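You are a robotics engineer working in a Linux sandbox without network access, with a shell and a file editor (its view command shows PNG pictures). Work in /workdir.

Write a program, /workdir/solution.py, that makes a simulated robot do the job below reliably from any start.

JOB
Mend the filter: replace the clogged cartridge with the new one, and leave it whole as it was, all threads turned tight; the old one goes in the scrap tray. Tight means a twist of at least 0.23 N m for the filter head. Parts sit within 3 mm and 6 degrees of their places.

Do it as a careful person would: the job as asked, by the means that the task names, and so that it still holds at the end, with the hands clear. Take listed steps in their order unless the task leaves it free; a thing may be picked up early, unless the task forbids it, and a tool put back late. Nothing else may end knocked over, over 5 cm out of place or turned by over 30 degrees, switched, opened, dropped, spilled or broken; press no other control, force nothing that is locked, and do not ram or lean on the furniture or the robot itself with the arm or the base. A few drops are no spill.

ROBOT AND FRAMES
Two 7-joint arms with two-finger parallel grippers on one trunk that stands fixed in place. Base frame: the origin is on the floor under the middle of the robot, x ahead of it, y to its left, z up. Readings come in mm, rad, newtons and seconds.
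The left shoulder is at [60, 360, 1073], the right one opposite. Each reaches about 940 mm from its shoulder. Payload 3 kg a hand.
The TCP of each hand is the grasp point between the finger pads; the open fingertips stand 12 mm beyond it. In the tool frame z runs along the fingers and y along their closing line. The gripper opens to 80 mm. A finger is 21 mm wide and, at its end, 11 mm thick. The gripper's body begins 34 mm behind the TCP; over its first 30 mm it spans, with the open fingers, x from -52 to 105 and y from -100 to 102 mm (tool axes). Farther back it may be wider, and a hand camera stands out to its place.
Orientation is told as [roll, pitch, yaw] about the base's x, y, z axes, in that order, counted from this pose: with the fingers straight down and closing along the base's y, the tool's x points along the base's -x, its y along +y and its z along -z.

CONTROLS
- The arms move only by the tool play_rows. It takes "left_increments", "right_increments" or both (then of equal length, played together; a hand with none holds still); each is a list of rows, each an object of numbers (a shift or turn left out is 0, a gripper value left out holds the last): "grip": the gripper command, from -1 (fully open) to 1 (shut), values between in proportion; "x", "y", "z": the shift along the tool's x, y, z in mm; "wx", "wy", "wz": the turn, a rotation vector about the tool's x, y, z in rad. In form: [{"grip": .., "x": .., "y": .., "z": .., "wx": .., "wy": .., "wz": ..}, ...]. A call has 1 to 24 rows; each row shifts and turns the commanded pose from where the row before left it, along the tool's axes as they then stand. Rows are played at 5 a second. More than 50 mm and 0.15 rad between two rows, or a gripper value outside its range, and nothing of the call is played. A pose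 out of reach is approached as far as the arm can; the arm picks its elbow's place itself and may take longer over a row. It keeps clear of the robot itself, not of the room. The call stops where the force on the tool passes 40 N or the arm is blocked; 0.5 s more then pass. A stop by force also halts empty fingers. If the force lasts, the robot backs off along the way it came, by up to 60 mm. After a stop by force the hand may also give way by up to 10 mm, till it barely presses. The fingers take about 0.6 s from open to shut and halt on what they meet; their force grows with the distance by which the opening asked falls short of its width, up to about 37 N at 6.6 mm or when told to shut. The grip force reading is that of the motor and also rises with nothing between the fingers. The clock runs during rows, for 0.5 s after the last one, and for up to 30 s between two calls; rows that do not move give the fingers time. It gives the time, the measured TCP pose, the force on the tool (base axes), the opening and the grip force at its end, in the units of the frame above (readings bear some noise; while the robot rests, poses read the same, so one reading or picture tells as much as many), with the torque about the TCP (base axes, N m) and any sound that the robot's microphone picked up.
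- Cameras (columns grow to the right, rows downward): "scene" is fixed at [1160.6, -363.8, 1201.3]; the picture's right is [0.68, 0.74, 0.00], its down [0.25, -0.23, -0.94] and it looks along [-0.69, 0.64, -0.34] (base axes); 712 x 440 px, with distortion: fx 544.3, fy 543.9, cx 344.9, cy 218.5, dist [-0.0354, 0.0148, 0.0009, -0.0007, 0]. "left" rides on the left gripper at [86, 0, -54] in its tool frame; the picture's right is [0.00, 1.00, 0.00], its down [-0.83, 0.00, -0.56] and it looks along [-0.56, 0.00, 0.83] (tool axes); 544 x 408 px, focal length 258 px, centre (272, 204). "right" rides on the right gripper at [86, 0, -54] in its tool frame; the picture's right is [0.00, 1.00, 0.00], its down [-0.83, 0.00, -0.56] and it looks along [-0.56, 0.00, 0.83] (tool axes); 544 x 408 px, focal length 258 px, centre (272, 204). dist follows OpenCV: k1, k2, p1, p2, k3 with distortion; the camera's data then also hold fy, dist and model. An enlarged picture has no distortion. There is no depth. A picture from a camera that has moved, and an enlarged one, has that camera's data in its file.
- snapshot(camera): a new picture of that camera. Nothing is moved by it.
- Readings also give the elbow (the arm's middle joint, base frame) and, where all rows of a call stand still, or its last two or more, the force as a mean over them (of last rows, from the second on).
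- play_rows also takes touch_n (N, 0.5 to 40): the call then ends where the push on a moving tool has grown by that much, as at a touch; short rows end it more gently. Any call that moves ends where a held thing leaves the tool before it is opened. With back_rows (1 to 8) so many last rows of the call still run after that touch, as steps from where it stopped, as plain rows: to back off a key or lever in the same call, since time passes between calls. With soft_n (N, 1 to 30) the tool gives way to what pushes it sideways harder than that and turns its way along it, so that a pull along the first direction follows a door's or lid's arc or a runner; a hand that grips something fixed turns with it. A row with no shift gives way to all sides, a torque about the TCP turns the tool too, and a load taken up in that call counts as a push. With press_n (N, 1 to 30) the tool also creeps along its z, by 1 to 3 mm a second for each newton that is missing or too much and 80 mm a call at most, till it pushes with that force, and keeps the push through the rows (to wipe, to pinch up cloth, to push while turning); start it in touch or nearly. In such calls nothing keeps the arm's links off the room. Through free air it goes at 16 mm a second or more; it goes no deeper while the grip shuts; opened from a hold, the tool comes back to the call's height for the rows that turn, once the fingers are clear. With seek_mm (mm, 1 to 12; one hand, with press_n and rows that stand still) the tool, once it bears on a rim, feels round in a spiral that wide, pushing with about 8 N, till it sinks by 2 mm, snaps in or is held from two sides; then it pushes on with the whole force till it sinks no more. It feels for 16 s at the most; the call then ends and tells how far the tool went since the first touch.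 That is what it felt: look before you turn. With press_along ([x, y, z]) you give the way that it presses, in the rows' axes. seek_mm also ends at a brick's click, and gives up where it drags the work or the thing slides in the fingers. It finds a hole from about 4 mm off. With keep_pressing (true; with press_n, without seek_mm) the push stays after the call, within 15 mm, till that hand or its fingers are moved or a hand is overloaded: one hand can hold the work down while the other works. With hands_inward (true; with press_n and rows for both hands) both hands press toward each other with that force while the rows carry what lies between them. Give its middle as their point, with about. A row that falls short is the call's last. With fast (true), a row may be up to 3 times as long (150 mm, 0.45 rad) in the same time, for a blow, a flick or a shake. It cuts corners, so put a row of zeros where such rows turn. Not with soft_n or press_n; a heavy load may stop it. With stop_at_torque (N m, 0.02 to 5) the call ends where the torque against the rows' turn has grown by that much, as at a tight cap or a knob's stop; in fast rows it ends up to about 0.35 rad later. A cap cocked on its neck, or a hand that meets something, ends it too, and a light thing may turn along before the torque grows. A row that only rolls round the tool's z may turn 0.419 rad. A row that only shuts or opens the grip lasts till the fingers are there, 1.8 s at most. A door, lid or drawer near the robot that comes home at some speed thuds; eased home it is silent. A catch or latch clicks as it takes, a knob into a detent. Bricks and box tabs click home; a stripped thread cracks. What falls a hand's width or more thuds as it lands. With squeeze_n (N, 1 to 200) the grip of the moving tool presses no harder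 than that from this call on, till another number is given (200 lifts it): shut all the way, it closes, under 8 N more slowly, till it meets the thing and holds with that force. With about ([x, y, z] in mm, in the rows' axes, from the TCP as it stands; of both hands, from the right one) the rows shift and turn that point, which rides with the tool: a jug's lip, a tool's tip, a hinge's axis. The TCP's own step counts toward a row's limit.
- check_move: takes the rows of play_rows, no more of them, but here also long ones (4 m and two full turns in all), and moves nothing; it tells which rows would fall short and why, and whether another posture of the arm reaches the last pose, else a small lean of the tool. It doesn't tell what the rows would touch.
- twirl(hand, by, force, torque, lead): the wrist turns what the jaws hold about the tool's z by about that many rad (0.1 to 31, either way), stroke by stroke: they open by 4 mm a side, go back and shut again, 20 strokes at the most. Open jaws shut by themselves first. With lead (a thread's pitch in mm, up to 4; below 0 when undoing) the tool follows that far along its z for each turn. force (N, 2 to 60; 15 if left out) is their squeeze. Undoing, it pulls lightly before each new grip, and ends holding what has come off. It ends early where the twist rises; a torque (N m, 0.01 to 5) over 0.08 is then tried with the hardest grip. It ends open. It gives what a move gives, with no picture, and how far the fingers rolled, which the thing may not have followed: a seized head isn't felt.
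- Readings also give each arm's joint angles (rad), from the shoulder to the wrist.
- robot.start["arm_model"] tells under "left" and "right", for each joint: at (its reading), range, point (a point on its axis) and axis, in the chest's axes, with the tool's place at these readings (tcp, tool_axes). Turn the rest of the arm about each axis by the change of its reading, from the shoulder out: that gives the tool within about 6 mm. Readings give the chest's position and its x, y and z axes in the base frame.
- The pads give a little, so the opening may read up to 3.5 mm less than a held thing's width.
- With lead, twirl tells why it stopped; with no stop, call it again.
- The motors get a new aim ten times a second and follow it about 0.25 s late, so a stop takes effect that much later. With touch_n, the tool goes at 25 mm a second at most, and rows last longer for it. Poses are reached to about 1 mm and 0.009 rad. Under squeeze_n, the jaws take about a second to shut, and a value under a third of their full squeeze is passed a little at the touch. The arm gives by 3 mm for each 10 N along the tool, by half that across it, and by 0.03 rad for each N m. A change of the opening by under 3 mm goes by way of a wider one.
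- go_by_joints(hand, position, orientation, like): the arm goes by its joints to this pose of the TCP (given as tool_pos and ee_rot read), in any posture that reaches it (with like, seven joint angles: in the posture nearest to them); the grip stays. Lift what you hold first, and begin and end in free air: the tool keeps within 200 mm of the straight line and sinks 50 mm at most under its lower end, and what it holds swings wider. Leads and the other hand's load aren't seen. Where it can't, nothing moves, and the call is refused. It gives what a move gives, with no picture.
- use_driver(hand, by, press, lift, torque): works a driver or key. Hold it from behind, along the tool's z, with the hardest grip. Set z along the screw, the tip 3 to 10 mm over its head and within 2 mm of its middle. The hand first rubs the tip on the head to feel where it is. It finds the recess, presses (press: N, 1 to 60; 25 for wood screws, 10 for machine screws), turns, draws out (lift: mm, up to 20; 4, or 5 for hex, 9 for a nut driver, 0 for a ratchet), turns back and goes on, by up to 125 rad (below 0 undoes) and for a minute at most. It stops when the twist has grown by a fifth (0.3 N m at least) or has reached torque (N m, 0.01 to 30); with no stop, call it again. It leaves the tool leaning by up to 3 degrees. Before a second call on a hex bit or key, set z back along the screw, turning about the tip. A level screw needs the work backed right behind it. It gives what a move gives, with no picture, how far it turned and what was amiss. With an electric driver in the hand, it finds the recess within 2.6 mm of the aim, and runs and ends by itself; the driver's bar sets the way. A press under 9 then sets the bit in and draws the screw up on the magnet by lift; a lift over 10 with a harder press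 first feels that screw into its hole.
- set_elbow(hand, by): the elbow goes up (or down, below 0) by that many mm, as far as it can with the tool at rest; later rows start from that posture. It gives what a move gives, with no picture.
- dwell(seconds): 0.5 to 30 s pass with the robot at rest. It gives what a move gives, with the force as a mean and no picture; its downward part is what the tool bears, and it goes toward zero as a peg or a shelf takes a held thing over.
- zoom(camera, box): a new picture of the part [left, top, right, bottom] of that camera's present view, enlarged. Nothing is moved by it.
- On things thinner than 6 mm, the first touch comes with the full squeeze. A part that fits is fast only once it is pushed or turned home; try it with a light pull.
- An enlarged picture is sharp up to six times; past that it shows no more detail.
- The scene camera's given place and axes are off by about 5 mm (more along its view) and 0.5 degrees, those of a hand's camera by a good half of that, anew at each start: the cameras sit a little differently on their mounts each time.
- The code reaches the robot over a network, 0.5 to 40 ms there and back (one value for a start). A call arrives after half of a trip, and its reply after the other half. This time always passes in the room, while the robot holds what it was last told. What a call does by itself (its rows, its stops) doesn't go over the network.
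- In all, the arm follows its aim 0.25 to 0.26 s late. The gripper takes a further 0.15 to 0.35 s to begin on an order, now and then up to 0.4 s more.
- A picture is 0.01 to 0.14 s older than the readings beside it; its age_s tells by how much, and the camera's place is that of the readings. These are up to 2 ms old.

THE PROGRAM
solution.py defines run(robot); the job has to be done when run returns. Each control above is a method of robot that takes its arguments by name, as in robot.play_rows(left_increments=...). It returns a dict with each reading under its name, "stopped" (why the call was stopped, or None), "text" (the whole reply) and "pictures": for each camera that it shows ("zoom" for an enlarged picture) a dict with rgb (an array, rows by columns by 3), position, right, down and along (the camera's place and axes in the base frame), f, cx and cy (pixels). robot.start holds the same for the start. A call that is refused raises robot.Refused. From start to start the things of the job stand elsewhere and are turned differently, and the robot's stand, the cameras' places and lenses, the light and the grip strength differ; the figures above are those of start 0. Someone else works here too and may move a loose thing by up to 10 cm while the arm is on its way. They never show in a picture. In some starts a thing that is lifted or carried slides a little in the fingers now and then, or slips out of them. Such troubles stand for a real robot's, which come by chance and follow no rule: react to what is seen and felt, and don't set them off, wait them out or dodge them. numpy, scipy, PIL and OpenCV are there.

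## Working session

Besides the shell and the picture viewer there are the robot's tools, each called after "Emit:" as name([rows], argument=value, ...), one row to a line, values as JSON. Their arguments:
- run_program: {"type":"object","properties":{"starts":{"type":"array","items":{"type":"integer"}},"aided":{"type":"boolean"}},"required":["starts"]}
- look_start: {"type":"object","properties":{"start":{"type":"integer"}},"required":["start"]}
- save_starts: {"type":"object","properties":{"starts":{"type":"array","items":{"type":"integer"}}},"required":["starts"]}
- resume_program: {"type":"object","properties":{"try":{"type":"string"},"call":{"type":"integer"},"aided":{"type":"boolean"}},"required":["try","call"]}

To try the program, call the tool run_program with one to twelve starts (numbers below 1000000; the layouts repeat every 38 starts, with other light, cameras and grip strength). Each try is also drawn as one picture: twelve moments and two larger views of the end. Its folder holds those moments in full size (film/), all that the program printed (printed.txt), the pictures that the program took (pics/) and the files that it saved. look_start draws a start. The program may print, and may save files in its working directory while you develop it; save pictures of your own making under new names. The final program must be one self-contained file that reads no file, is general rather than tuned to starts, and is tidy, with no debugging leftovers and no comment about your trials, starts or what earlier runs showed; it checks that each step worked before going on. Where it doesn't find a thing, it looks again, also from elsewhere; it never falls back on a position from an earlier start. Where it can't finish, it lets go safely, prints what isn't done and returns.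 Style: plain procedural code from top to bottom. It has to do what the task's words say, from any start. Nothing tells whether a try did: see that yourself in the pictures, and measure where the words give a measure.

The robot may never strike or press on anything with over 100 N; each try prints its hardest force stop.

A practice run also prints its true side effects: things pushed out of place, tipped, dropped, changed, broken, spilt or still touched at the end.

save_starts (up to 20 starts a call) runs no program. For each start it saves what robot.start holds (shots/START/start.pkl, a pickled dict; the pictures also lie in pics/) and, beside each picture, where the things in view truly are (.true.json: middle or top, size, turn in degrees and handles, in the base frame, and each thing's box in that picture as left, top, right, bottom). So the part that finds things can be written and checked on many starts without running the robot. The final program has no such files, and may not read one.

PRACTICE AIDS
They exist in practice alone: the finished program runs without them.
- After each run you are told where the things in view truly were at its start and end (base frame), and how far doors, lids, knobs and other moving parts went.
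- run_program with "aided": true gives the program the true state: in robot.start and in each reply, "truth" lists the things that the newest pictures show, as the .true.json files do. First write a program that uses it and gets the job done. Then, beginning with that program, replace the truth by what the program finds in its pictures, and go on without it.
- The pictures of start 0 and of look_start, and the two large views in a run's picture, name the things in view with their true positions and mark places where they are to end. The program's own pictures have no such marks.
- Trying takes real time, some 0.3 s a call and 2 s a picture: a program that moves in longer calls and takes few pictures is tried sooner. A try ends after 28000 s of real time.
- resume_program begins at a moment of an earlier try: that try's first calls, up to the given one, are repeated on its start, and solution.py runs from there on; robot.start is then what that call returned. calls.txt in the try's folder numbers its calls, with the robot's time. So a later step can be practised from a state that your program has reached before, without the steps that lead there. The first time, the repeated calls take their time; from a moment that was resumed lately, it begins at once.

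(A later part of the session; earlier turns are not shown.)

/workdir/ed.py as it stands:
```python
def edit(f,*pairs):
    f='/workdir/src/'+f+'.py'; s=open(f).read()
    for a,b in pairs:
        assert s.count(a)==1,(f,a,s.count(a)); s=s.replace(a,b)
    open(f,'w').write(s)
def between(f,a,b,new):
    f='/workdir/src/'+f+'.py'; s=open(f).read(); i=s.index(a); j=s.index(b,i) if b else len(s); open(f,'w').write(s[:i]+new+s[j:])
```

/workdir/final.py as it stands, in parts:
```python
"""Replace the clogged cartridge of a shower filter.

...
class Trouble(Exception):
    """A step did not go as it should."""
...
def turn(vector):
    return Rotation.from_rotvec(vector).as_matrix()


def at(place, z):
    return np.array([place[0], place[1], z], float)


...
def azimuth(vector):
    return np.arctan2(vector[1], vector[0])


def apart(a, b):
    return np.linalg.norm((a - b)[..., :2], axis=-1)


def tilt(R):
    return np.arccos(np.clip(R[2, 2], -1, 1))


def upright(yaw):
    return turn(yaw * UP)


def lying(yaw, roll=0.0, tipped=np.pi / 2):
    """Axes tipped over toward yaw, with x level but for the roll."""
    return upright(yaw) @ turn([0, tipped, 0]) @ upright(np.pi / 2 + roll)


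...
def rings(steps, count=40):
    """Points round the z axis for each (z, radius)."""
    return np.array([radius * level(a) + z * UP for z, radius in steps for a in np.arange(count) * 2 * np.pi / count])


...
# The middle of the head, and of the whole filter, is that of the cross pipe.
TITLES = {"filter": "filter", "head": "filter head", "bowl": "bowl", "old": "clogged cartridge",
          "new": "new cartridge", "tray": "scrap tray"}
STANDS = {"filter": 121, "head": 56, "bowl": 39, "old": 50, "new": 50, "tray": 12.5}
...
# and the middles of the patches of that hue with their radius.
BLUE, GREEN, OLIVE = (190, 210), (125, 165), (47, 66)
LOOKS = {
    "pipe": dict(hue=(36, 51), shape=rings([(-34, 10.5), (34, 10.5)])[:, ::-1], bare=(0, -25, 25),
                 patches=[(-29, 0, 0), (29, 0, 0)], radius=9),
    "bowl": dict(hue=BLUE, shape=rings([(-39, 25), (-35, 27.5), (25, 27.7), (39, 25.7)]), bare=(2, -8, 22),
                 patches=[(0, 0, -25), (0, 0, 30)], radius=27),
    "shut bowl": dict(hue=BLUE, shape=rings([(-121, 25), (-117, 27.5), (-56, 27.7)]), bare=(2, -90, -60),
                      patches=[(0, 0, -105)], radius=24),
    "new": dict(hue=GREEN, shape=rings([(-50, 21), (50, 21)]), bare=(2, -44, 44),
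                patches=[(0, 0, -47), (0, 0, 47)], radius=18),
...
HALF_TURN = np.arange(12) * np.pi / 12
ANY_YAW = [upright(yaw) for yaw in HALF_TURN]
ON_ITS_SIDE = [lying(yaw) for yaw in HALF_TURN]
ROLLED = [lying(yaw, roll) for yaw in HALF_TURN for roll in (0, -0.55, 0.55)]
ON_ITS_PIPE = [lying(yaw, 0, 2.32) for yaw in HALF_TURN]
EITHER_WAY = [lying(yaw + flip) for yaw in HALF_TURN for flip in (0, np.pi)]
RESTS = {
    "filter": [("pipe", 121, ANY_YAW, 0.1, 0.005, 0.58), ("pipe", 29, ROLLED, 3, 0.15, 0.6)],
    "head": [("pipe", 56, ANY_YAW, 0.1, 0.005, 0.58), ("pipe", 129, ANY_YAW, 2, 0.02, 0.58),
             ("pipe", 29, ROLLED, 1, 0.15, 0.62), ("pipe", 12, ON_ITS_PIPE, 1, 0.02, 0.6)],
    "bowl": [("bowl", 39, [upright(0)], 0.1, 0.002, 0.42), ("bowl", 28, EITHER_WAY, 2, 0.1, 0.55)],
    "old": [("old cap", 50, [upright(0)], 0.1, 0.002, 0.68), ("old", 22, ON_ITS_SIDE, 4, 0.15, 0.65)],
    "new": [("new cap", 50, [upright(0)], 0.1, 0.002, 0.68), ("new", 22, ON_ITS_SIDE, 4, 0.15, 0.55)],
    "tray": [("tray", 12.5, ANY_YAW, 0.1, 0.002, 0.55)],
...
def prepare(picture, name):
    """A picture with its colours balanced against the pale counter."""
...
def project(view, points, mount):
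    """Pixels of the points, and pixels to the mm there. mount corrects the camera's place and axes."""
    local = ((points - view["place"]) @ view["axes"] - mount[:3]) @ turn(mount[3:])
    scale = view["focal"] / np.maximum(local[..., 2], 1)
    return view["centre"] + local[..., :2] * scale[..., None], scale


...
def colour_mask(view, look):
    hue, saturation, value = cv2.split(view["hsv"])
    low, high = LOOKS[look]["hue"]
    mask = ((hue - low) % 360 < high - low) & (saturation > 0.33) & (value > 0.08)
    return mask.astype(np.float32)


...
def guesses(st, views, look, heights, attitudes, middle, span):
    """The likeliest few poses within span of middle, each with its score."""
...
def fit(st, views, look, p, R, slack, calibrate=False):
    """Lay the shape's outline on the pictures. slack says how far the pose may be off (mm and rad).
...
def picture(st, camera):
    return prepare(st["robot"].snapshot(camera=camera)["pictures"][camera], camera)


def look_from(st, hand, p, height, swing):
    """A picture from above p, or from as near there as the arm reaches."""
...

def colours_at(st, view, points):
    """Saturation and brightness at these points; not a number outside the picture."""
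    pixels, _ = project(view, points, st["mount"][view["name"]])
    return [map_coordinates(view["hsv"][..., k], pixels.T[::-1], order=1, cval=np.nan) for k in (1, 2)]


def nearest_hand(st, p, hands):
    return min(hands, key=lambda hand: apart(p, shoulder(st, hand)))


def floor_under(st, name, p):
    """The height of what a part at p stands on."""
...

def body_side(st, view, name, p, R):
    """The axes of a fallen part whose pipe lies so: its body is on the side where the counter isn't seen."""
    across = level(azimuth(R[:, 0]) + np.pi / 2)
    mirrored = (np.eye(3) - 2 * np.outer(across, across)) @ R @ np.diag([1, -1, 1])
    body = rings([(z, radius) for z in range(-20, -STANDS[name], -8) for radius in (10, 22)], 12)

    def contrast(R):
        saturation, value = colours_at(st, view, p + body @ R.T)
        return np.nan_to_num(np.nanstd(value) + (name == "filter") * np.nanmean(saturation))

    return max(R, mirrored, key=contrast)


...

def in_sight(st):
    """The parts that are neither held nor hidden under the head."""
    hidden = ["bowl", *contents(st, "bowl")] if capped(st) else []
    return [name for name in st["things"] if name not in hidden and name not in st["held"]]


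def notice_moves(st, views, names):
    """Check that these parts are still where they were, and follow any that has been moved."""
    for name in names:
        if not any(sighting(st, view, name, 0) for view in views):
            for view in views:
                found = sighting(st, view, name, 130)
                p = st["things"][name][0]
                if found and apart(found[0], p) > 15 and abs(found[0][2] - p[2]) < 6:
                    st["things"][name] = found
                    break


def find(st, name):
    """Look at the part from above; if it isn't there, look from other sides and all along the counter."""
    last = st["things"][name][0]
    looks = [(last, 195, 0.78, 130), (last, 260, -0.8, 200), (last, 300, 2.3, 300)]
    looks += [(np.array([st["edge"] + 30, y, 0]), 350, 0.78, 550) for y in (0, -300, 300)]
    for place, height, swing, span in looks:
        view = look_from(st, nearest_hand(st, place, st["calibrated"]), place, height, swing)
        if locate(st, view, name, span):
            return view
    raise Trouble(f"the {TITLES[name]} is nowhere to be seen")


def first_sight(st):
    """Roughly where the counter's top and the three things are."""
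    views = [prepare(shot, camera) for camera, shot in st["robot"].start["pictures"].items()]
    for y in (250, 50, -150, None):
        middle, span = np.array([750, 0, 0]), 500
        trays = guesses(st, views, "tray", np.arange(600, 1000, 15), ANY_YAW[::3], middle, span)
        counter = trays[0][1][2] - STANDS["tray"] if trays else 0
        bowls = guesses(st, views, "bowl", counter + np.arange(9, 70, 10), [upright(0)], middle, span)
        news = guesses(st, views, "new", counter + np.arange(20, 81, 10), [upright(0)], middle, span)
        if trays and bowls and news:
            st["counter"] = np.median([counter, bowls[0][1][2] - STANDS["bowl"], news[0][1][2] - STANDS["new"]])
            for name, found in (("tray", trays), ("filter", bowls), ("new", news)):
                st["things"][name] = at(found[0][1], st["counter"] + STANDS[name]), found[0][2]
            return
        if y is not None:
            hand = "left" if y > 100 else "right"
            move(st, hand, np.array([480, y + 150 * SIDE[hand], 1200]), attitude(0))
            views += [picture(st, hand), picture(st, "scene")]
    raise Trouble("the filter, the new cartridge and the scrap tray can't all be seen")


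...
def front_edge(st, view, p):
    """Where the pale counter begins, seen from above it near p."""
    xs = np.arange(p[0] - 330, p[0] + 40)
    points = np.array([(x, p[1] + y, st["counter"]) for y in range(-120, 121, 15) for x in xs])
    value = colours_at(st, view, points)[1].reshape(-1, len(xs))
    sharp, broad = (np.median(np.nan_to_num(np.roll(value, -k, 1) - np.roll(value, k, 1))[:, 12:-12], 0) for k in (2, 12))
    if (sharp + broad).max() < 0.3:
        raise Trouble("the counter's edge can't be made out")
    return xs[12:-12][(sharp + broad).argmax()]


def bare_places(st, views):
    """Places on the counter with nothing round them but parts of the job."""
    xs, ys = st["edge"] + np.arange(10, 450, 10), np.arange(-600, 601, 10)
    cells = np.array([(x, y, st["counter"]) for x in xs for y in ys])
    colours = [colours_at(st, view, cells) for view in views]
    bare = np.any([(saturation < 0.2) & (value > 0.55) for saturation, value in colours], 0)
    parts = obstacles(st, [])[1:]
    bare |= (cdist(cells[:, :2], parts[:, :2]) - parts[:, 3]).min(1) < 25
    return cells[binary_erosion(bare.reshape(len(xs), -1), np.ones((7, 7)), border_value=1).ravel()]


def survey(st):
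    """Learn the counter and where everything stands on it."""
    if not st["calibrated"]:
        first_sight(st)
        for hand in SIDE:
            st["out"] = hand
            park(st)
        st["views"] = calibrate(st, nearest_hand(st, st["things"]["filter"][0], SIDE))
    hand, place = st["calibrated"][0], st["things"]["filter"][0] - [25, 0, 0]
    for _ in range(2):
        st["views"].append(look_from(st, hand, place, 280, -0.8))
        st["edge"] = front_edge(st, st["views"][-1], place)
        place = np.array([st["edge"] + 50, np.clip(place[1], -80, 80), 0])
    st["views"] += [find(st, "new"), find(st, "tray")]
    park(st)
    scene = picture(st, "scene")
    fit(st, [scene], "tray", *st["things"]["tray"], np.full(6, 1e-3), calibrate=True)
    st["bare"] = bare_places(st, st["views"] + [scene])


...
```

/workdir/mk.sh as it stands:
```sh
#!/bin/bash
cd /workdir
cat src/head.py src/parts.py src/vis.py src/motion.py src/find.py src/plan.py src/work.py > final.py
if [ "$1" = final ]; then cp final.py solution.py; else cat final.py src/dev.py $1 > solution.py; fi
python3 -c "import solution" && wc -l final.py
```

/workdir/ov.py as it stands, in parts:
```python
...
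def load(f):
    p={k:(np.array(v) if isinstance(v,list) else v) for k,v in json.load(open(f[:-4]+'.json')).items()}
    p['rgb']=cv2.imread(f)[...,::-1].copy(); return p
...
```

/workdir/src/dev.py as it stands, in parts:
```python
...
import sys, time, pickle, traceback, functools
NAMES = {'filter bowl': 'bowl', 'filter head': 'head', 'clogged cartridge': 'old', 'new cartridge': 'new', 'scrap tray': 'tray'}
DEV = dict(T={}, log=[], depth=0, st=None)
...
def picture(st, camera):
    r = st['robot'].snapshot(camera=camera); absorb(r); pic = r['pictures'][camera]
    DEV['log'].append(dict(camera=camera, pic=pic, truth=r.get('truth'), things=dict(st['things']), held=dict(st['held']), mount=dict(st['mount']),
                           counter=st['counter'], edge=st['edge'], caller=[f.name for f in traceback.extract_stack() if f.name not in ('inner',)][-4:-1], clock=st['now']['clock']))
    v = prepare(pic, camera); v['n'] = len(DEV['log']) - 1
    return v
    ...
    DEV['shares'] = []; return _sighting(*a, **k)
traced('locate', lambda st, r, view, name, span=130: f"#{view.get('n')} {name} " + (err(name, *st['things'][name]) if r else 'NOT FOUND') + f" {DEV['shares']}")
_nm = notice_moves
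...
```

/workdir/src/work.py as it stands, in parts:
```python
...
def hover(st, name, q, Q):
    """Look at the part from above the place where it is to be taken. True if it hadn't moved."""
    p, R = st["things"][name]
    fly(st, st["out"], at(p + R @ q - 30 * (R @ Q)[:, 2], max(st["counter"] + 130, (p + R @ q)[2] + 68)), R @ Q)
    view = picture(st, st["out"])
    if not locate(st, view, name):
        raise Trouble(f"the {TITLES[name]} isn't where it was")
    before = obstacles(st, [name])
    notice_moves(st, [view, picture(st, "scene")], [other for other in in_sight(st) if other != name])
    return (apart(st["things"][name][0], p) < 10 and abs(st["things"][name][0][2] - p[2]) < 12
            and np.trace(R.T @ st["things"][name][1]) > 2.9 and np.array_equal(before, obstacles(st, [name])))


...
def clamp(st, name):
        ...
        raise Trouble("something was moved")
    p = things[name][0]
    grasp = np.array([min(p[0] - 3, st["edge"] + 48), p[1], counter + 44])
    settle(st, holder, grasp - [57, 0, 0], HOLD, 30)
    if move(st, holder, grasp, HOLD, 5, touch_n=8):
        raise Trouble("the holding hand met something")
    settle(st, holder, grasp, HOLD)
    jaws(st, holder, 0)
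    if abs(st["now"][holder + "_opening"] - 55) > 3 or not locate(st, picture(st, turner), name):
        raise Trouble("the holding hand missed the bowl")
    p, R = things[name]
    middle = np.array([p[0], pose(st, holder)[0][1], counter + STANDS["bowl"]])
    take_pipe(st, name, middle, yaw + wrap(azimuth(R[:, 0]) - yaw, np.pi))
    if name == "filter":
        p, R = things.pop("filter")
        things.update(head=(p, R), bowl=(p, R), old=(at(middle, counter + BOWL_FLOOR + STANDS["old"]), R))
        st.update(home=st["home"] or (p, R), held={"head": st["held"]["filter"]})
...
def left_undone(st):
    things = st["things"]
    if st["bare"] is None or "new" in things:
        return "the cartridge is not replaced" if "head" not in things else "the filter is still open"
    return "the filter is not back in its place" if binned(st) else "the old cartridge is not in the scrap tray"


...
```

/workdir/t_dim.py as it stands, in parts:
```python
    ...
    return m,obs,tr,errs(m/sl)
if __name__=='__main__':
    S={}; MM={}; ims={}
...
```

View /workdir/v/a.png

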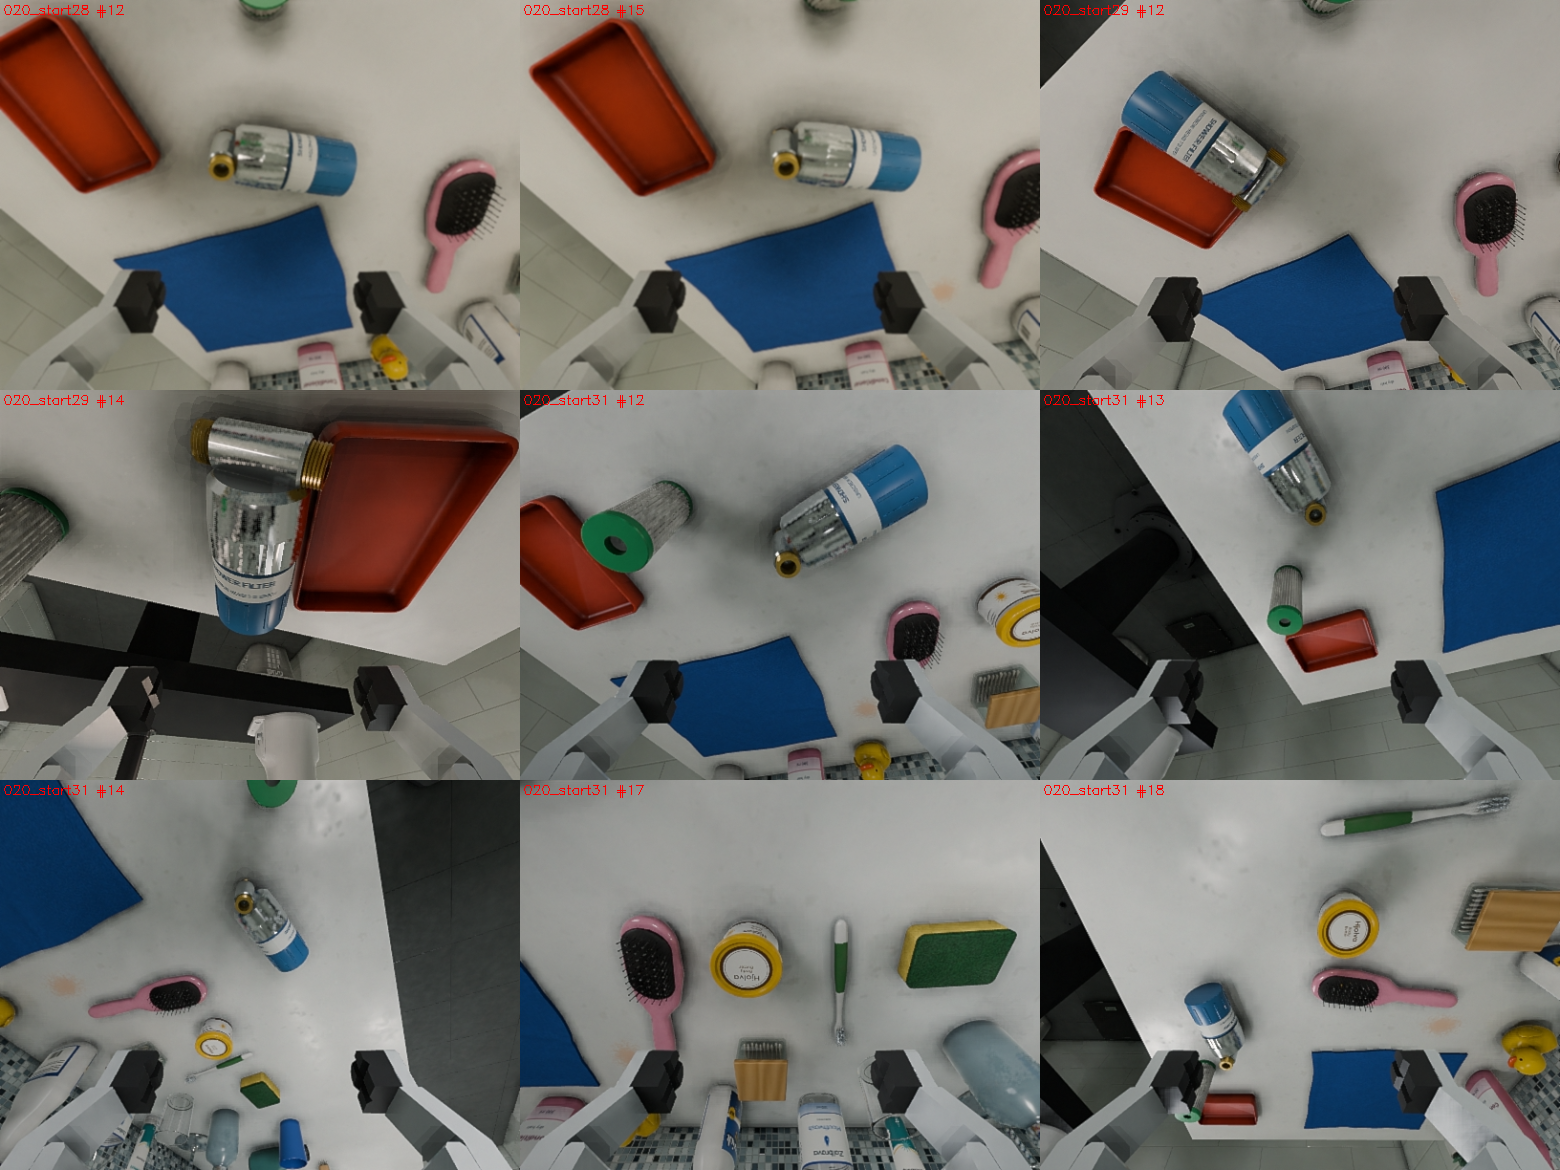

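```bash
cd /workdir && python3 - <<'E'
from ed import *
edit('parts',('''    "shut bowl": dict(hue=BLUE, shape=rings([(-121, 25), (-117, 27.5), (-56, 27.7)]), bare=(2, -90, -60),
                      patches=[(0, 0, -105)], radius=24),
''',''),
('''    "pipe": dict(hue=(36, 51), shape=rings([(-34, 10.5), (34, 10.5)])[:, ::-1], bare=(0, -25, 25),
                 patches=[(-29, 0, 0), (29, 0, 0)], radius=9),
''','''    "pipe": dict(hue=BRASS, shape=rings([(-34, 10.5), (34, 10.5)])[:, ::-1], bare=(0, -25, 25),
                 patches=[(-29, 0, 0), (29, 0, 0)], radius=9),
    "pipe end": dict(hue=BRASS, shape=rings([(26, 10.5), (34, 10.5)])[:, ::-1], bare=(0, 0, 0),
                     patches=[(32, 0, 0)], radius=11),
'''),
('BLUE, GREEN, OLIVE = (190, 210), (125, 165), (47, 66)','BRASS, OLIVE, GREEN = (36, 51), (47, 66), (125, 165)'),
('hue=BLUE','hue=(190, 210)'),
('''ROLLED = [lying(yaw, roll) for yaw in HALF_TURN for roll in (0, -0.55, 0.55)]
ON_ITS_PIPE = [lying(yaw, 0, 2.32) for yaw in HALF_TURN]
EITHER_WAY = [lying(yaw + flip) for yaw in HALF_TURN for flip in (0, np.pi)]
RESTS = {
    "filter": [("pipe", 121, ANY_YAW, 0.1, 0.005, 0.58), ("pipe", 29, ROLLED, 3, 0.15, 0.6)],
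    "head": [("pipe", 56, ANY_YAW, 0.1, 0.005, 0.58), ("pipe", 129, ANY_YAW, 2, 0.02, 0.58),
             ("pipe", 29, ROLLED, 1, 0.15, 0.62), ("pipe", 12, ON_ITS_PIPE, 1, 0.02, 0.6)],
''','''EITHER_WAY = [lying(yaw + flip) for yaw in HALF_TURN for flip in (0, np.pi)]
TOPPLED = [("pipe", 29, [lying(yaw, roll) for yaw in HALF_TURN for roll in (0, -0.55, 0.55)], 2, 0.15, 0.55),
           ("pipe end", 34, [lying(0, np.pi / 2)], 1, 0.02, 0.7)]
RESTS = {
    "filter": [("pipe", 121, ANY_YAW, 0.1, 0.005, 0.58), *TOPPLED],
    "head": [("pipe", 56, ANY_YAW, 0.1, 0.005, 0.58), ("pipe", 129, ANY_YAW, 2, 0.02, 0.58), *TOPPLED,
             ("pipe", 12, [lying(yaw, 0, 2.32) for yaw in HALF_TURN], 1, 0.02, 0.55)],
'''))
between('find','def body_side','def in_sight','''def body_side(st, views, name, p, R, tipped):
    """The axes of a fallen part with this pipe: its body lies where the counter's plain top isn't seen."""
    body = rings([(z, radius) for z in range(-22, -STANDS[name], -6) for radius in (9, 18, 26)], 16)
    marks = [np.minimum(np.hypot(*np.gradient(view["hsv"][..., 2])) * 25, 1) + colour_mask(view, "bowl") * (name == "filter")
             for view in views]
    options = [R @ turn([angle, 0, 0]) for angle in np.arange(0, 2 * np.pi, 0.03)]
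    return max(options, key=lambda Q: -10 * abs(tilt(Q) - tipped) + sum(
        np.nan_to_num(sample(st, view, mark, p + body @ Q.T)).mean() for view, mark in zip(views, marks)))


def sighting(st, views, name, span):
    """The part's pose where it was last seen, or else within span of there; None if it isn't seen.

    That a part rests in another way than it did is believed only from two views.
    """
    last_p, last_R = st["things"][name]
    found = [(0, None, None, None)]

    def consider(rest, p, R, trust):
        look, height, attitudes, slack, lean, certain = rest
        p, R, share = fit(st, views, look, at(p, floor_under(st, name, p) + height), R, [10, 10, slack, lean, lean, 0.2])
        if trust or st["bare"] is None or apart(st["bare"], p).min() < 70:
            found.append((share + trust - certain, p, R, tilt(attitudes[0])))

    same = min(RESTS[name], key=lambda rest: abs(st["counter"] + rest[1] - last_p[2])
               + 50 * abs(tilt(rest[2][0]) - tilt(last_R)) + 30 * abs(abs(rest[2][0][2, 0]) - abs(last_R[2, 0])))
    consider(same, last_p, upright(azimuth(last_R[:, 0])) if tilt(same[2][0]) < 0.1 else last_R, 0.15)
    if span and found[-1][0] < 0.15:
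        for rest in RESTS[name] if len(views) > 1 else [same]:
            for _, p, R in guesses(st, views, rest[0], [st["counter"] + rest[1]], rest[2], last_p, span):
                consider(rest, p, R, 0)
    _, p, R, tipped = max(found, key=lambda entry: entry[0])
    if p is None:
        return None
    if name in ("filter", "head") and tipped > 1:
        return p, body_side(st, views, name, p, R, tipped)
    spin = azimuth((R.T @ last_R)[:, 0])
    return p, R @ upright(spin if name in ("bowl", "old", "new") else np.pi * round(spin / np.pi))


def locate(st, views, name, span=130):
    """Bring the part's pose up to date from these views. True if it was found."""
    found = sighting(st, views, name, span)
    if found:
        st["things"][name] = found
    return bool(found)


''')
between('find','def notice_moves','def first_sight','''def notice_moves(st, views, names):
    """Check that these parts are still where they were, and follow any that has been moved."""
    for name in names:
        if not any(sighting(st, [view], name, 0) for view in views):
            for view in views:
                found = sighting(st, [view], name, 130)
                if found and apart(found[0], st["things"][name][0]) > 15:
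                    st["things"][name] = found
                    break


def find(st, name):
    """Look at the part from above; if it isn't there, look from other sides and all along the counter."""
    last = st["things"][name][0]
    places = [(last, 215, 160), (last, 290, 300)] + [(np.array([st["edge"] + 70, y, 0]), 330, 600) for y in (0, -300, 300)]
    for number, (place, height, span) in enumerate(places):
        hand, views = nearest_hand(st, place, st["calibrated"]), []
        for swing in (0.78, -0.8) if number % 2 == 0 else (-1.6, 2.0):
            views.append(look_from(st, hand, place, height, swing))
            if locate(st, views, name, span * (len(views) - 1)):
                return views
    raise Trouble(f"the {TITLES[name]} is nowhere to be seen")


''')
edit('find',('''def colours_at(st, view, points):
    """Saturation and brightness at these points; not a number outside the picture."""
    pixels, _ = project(view, points, st["mount"][view["name"]])
    return [map_coordinates(view["hsv"][..., k], pixels.T[::-1], order=1, cval=np.nan) for k in (1, 2)]
''','''def sample(st, view, image, points):
    """The image's values where the view shows these points; not a number outside it."""
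    pixels, _ = project(view, points, st["mount"][view["name"]])
    return map_coordinates(image, pixels.T[::-1], order=1, cval=np.nan)
'''),
('value = colours_at(st, view, points)[1].reshape','value = sample(st, view, view["hsv"][..., 2], points).reshape'),
('''    colours = [colours_at(st, view, cells) for view in views]
''','''    colours = [[sample(st, view, view["hsv"][..., k], cells) for k in (1, 2)] for view in views]
'''),
('[find(st, "new"), find(st, "tray")]','find(st, "new") + find(st, "tray")'))
s=open('src/work.py').read()
s=s.replace('locate(st, view, ','locate(st, [view], ').replace('locate(st, picture(st, turner), name)','locate(st, [picture(st, turner)], name)')
open('src/work.py','w').write(s)
s=open('src/dev.py').read()
s=s.replace("""lambda st, r, view, name, span=130: f"#{view.get('n')} {name} ""","""lambda st, r, views, name, span=130: f"#{[v.get('n') for v in views]} {name} """)
s=s.replace("counter=st['counter'], edge=st['edge'],","counter=st['counter'], edge=st['edge'], bare=st['bare'],")
open('src/dev.py','w').write(s)
E
./mk.sh
cat > t_fall.py <<'E'
import pickle,sys,time,numpy as np,cv2
import final as F
from final import *
np.set_printoptions(precision=2,suppress=True,linewidth=200)
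NAMES = {'filter bowl': 'bowl', 'filter head': 'head', 'clogged cartridge': 'old', 'new cartridge': 'new', 'scrap tray': 'tray'}
_fit=F.fit; sh=[]
def fit2(st,views,look,*a,**k):
    r=_fit(st,views,look,*a,**k); sh.append(f"{look}{r[0][2]-780:.0f}:{r[2]:.2f}"); return r
F.fit=fit2
ims=[]
def case(run,ns,name,span=160,start=None):
    L=pickle.load(open(f'runs/{run}/log.pkl','rb')); e=L[start if start is not None else ns[0]]
    st=dict(things=dict(e['things']),mount=e['mount'],counter=e['counter'],edge=e['edge'],bare=e.get('bare'),held={})
    views=[prepare(L[n]['pic'],L[n]['camera']) for n in ns]; sh.clear(); t=time.time()
    r=F.sighting(st,views,name,span)
    T={NAMES[t['name']]:t for n in ns for t in (L[n]['truth'] or []) if t['name'] in NAMES}.get('head' if name=='filter' else name)
    print(run,ns,name,f'{time.time()-t:.1f}s',None if r is None else ((r[0]-(22*r[1][:,2] if name in('filter','head') else 0)-(T['centre'] if T else 0)), round(np.degrees(tilt(r[1]))), T and T['tilt'], r[1][:,0]),' '.join(sh))
    for n,v in zip(ns,views):
        im=L[n]['pic']['rgb'][:,:,::-1].copy()
        if r is not None:
            shape=rings([(-10,20),(-25,29),(-STANDS[name],28)]) if name in('filter','head') else LOOKS[name]['shape']
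            pts=np.vstack([shape,LOOKS['pipe']['shape']]) if name in('filter','head') else shape
            for u in project(v,r[0]+pts@r[1].T,st['mount'][v['name']])[0]: cv2.circle(im,tuple(np.int32(u)),1,(0,0,255),-1)
        cv2.putText(im,f'{run} #{n}',(3,14),0,.45,(0,0,255),1); ims.append(cv2.resize(im,(400,300),interpolation=cv2.INTER_AREA))
def show(cols=4):
    while len(ims)%cols: ims.append(ims[0]*0)
    cv2.imwrite('v/a.png',np.vstack([np.hstack(ims[i:i+cols]) for i in range(0,len(ims),cols)]))
if __name__=='__main__':
    for a in sys.argv[1:]:
        run,ns,name,*more=a.split(':'); case(run,[int(n) for n in ns.split(',')],name,*[int(m) for m in more])
    show()
E
python3 t_fall.py 020_start28:12,11:filter 020_start28:12,13:filter 020_start29:12,14:filter 020_start29:12,11:filter 020_start31:12,13:filter 020_start31:14,18:filter
```

```text
1281 final.py
020_start28 [12, 11] filter 2.2s (array([1.02, 1.64, 3.73]), 90, 87, array([-0., -0.,  1.])) pipe121:0.10 pipe121:0.15 pipe121:0.09 pipe121:0.11 pipe121:0.14 pipe121:0.12 pipe121:0.13 pipe42:0.77 pipe29:0.39 pipe45:0.75 pipe30:0.75 pipe29:0.22 pipe29:0.09 pipe end37:0.94 pipe end34:0.06
020_start28 [12, 13] filter 2.1s (array([-1.97,  2.41,  1.2 ]), 90, 87, array([0.  , 0.01, 1.  ])) pipe121:0.10 pipe121:0.14 pipe121:0.13 pipe121:0.11 pipe121:0.13 pipe121:0.13 pipe121:0.08 pipe32:0.70 pipe36:0.55 pipe29:0.53 pipe29:0.29 pipe33:0.64 pipe34:0.56 pipe end34:0.87 pipe end34:0.10
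020_start29 [12, 14] filter 2.5s (array([-0.76,  1.54,  0.93]), 91, 90, array([-0.25,  0.89, -0.37])) pipe121:0.00 pipe121:0.09 pipe121:0.09 pipe121:0.06 pipe121:0.08 pipe121:0.09 pipe121:0.05 pipe30:0.66 pipe29:0.65 pipe30:0.66 pipe30:0.67 pipe29:0.65 pipe29:0.65 pipe end33:0.18 pipe end34:0.07 pipe end34:0.06
020_start29 [12, 11] filter 2.0s (array([-0.67,  0.15,  0.01]), 90, 90, array([-0.28,  0.9 , -0.33])) pipe121:0.00 pipe121:0.05 pipe121:0.10 pipe121:0.07 pipe121:0.07 pipe121:0.09 pipe121:0.05 pipe29:0.65 pipe29:0.66 pipe29:0.66 pipe29:0.64 pipe34:0.56 pipe29:0.36 pipe end34:0.23 pipe end34:0.07
020_start31 [12, 13] filter 2.3s (array([-0.26,  3.69,  1.62]), 90, 87, array([-0.01, -0.  ,  1.  ])) pipe121:0.15 pipe121:0.10 pipe121:0.15 pipe121:0.13 pipe121:0.11 pipe121:0.13 pipe121:0.13 pipe37:0.74 pipe29:0.16 pipe36:0.75 pipe37:0.51 pipe37:0.73 pipe37:0.55 pipe end35:0.94 pipe end34:0.00
020_start31 [14, 18] filter 1.8s (array([0.71, 3.92, 2.31]), 90, 87, array([-0.,  0.,  1.])) pipe121:0.00 pipe121:0.12 pipe121:0.15 pipe121:0.16 pipe121:0.16 pipe121:0.16 pipe121:0.13 pipe29:0.50 pipe30:0.44 pipe30:0.43 pipe31:0.49 pipe31:0.49 pipe28:0.50 pipe end35:0.93
```

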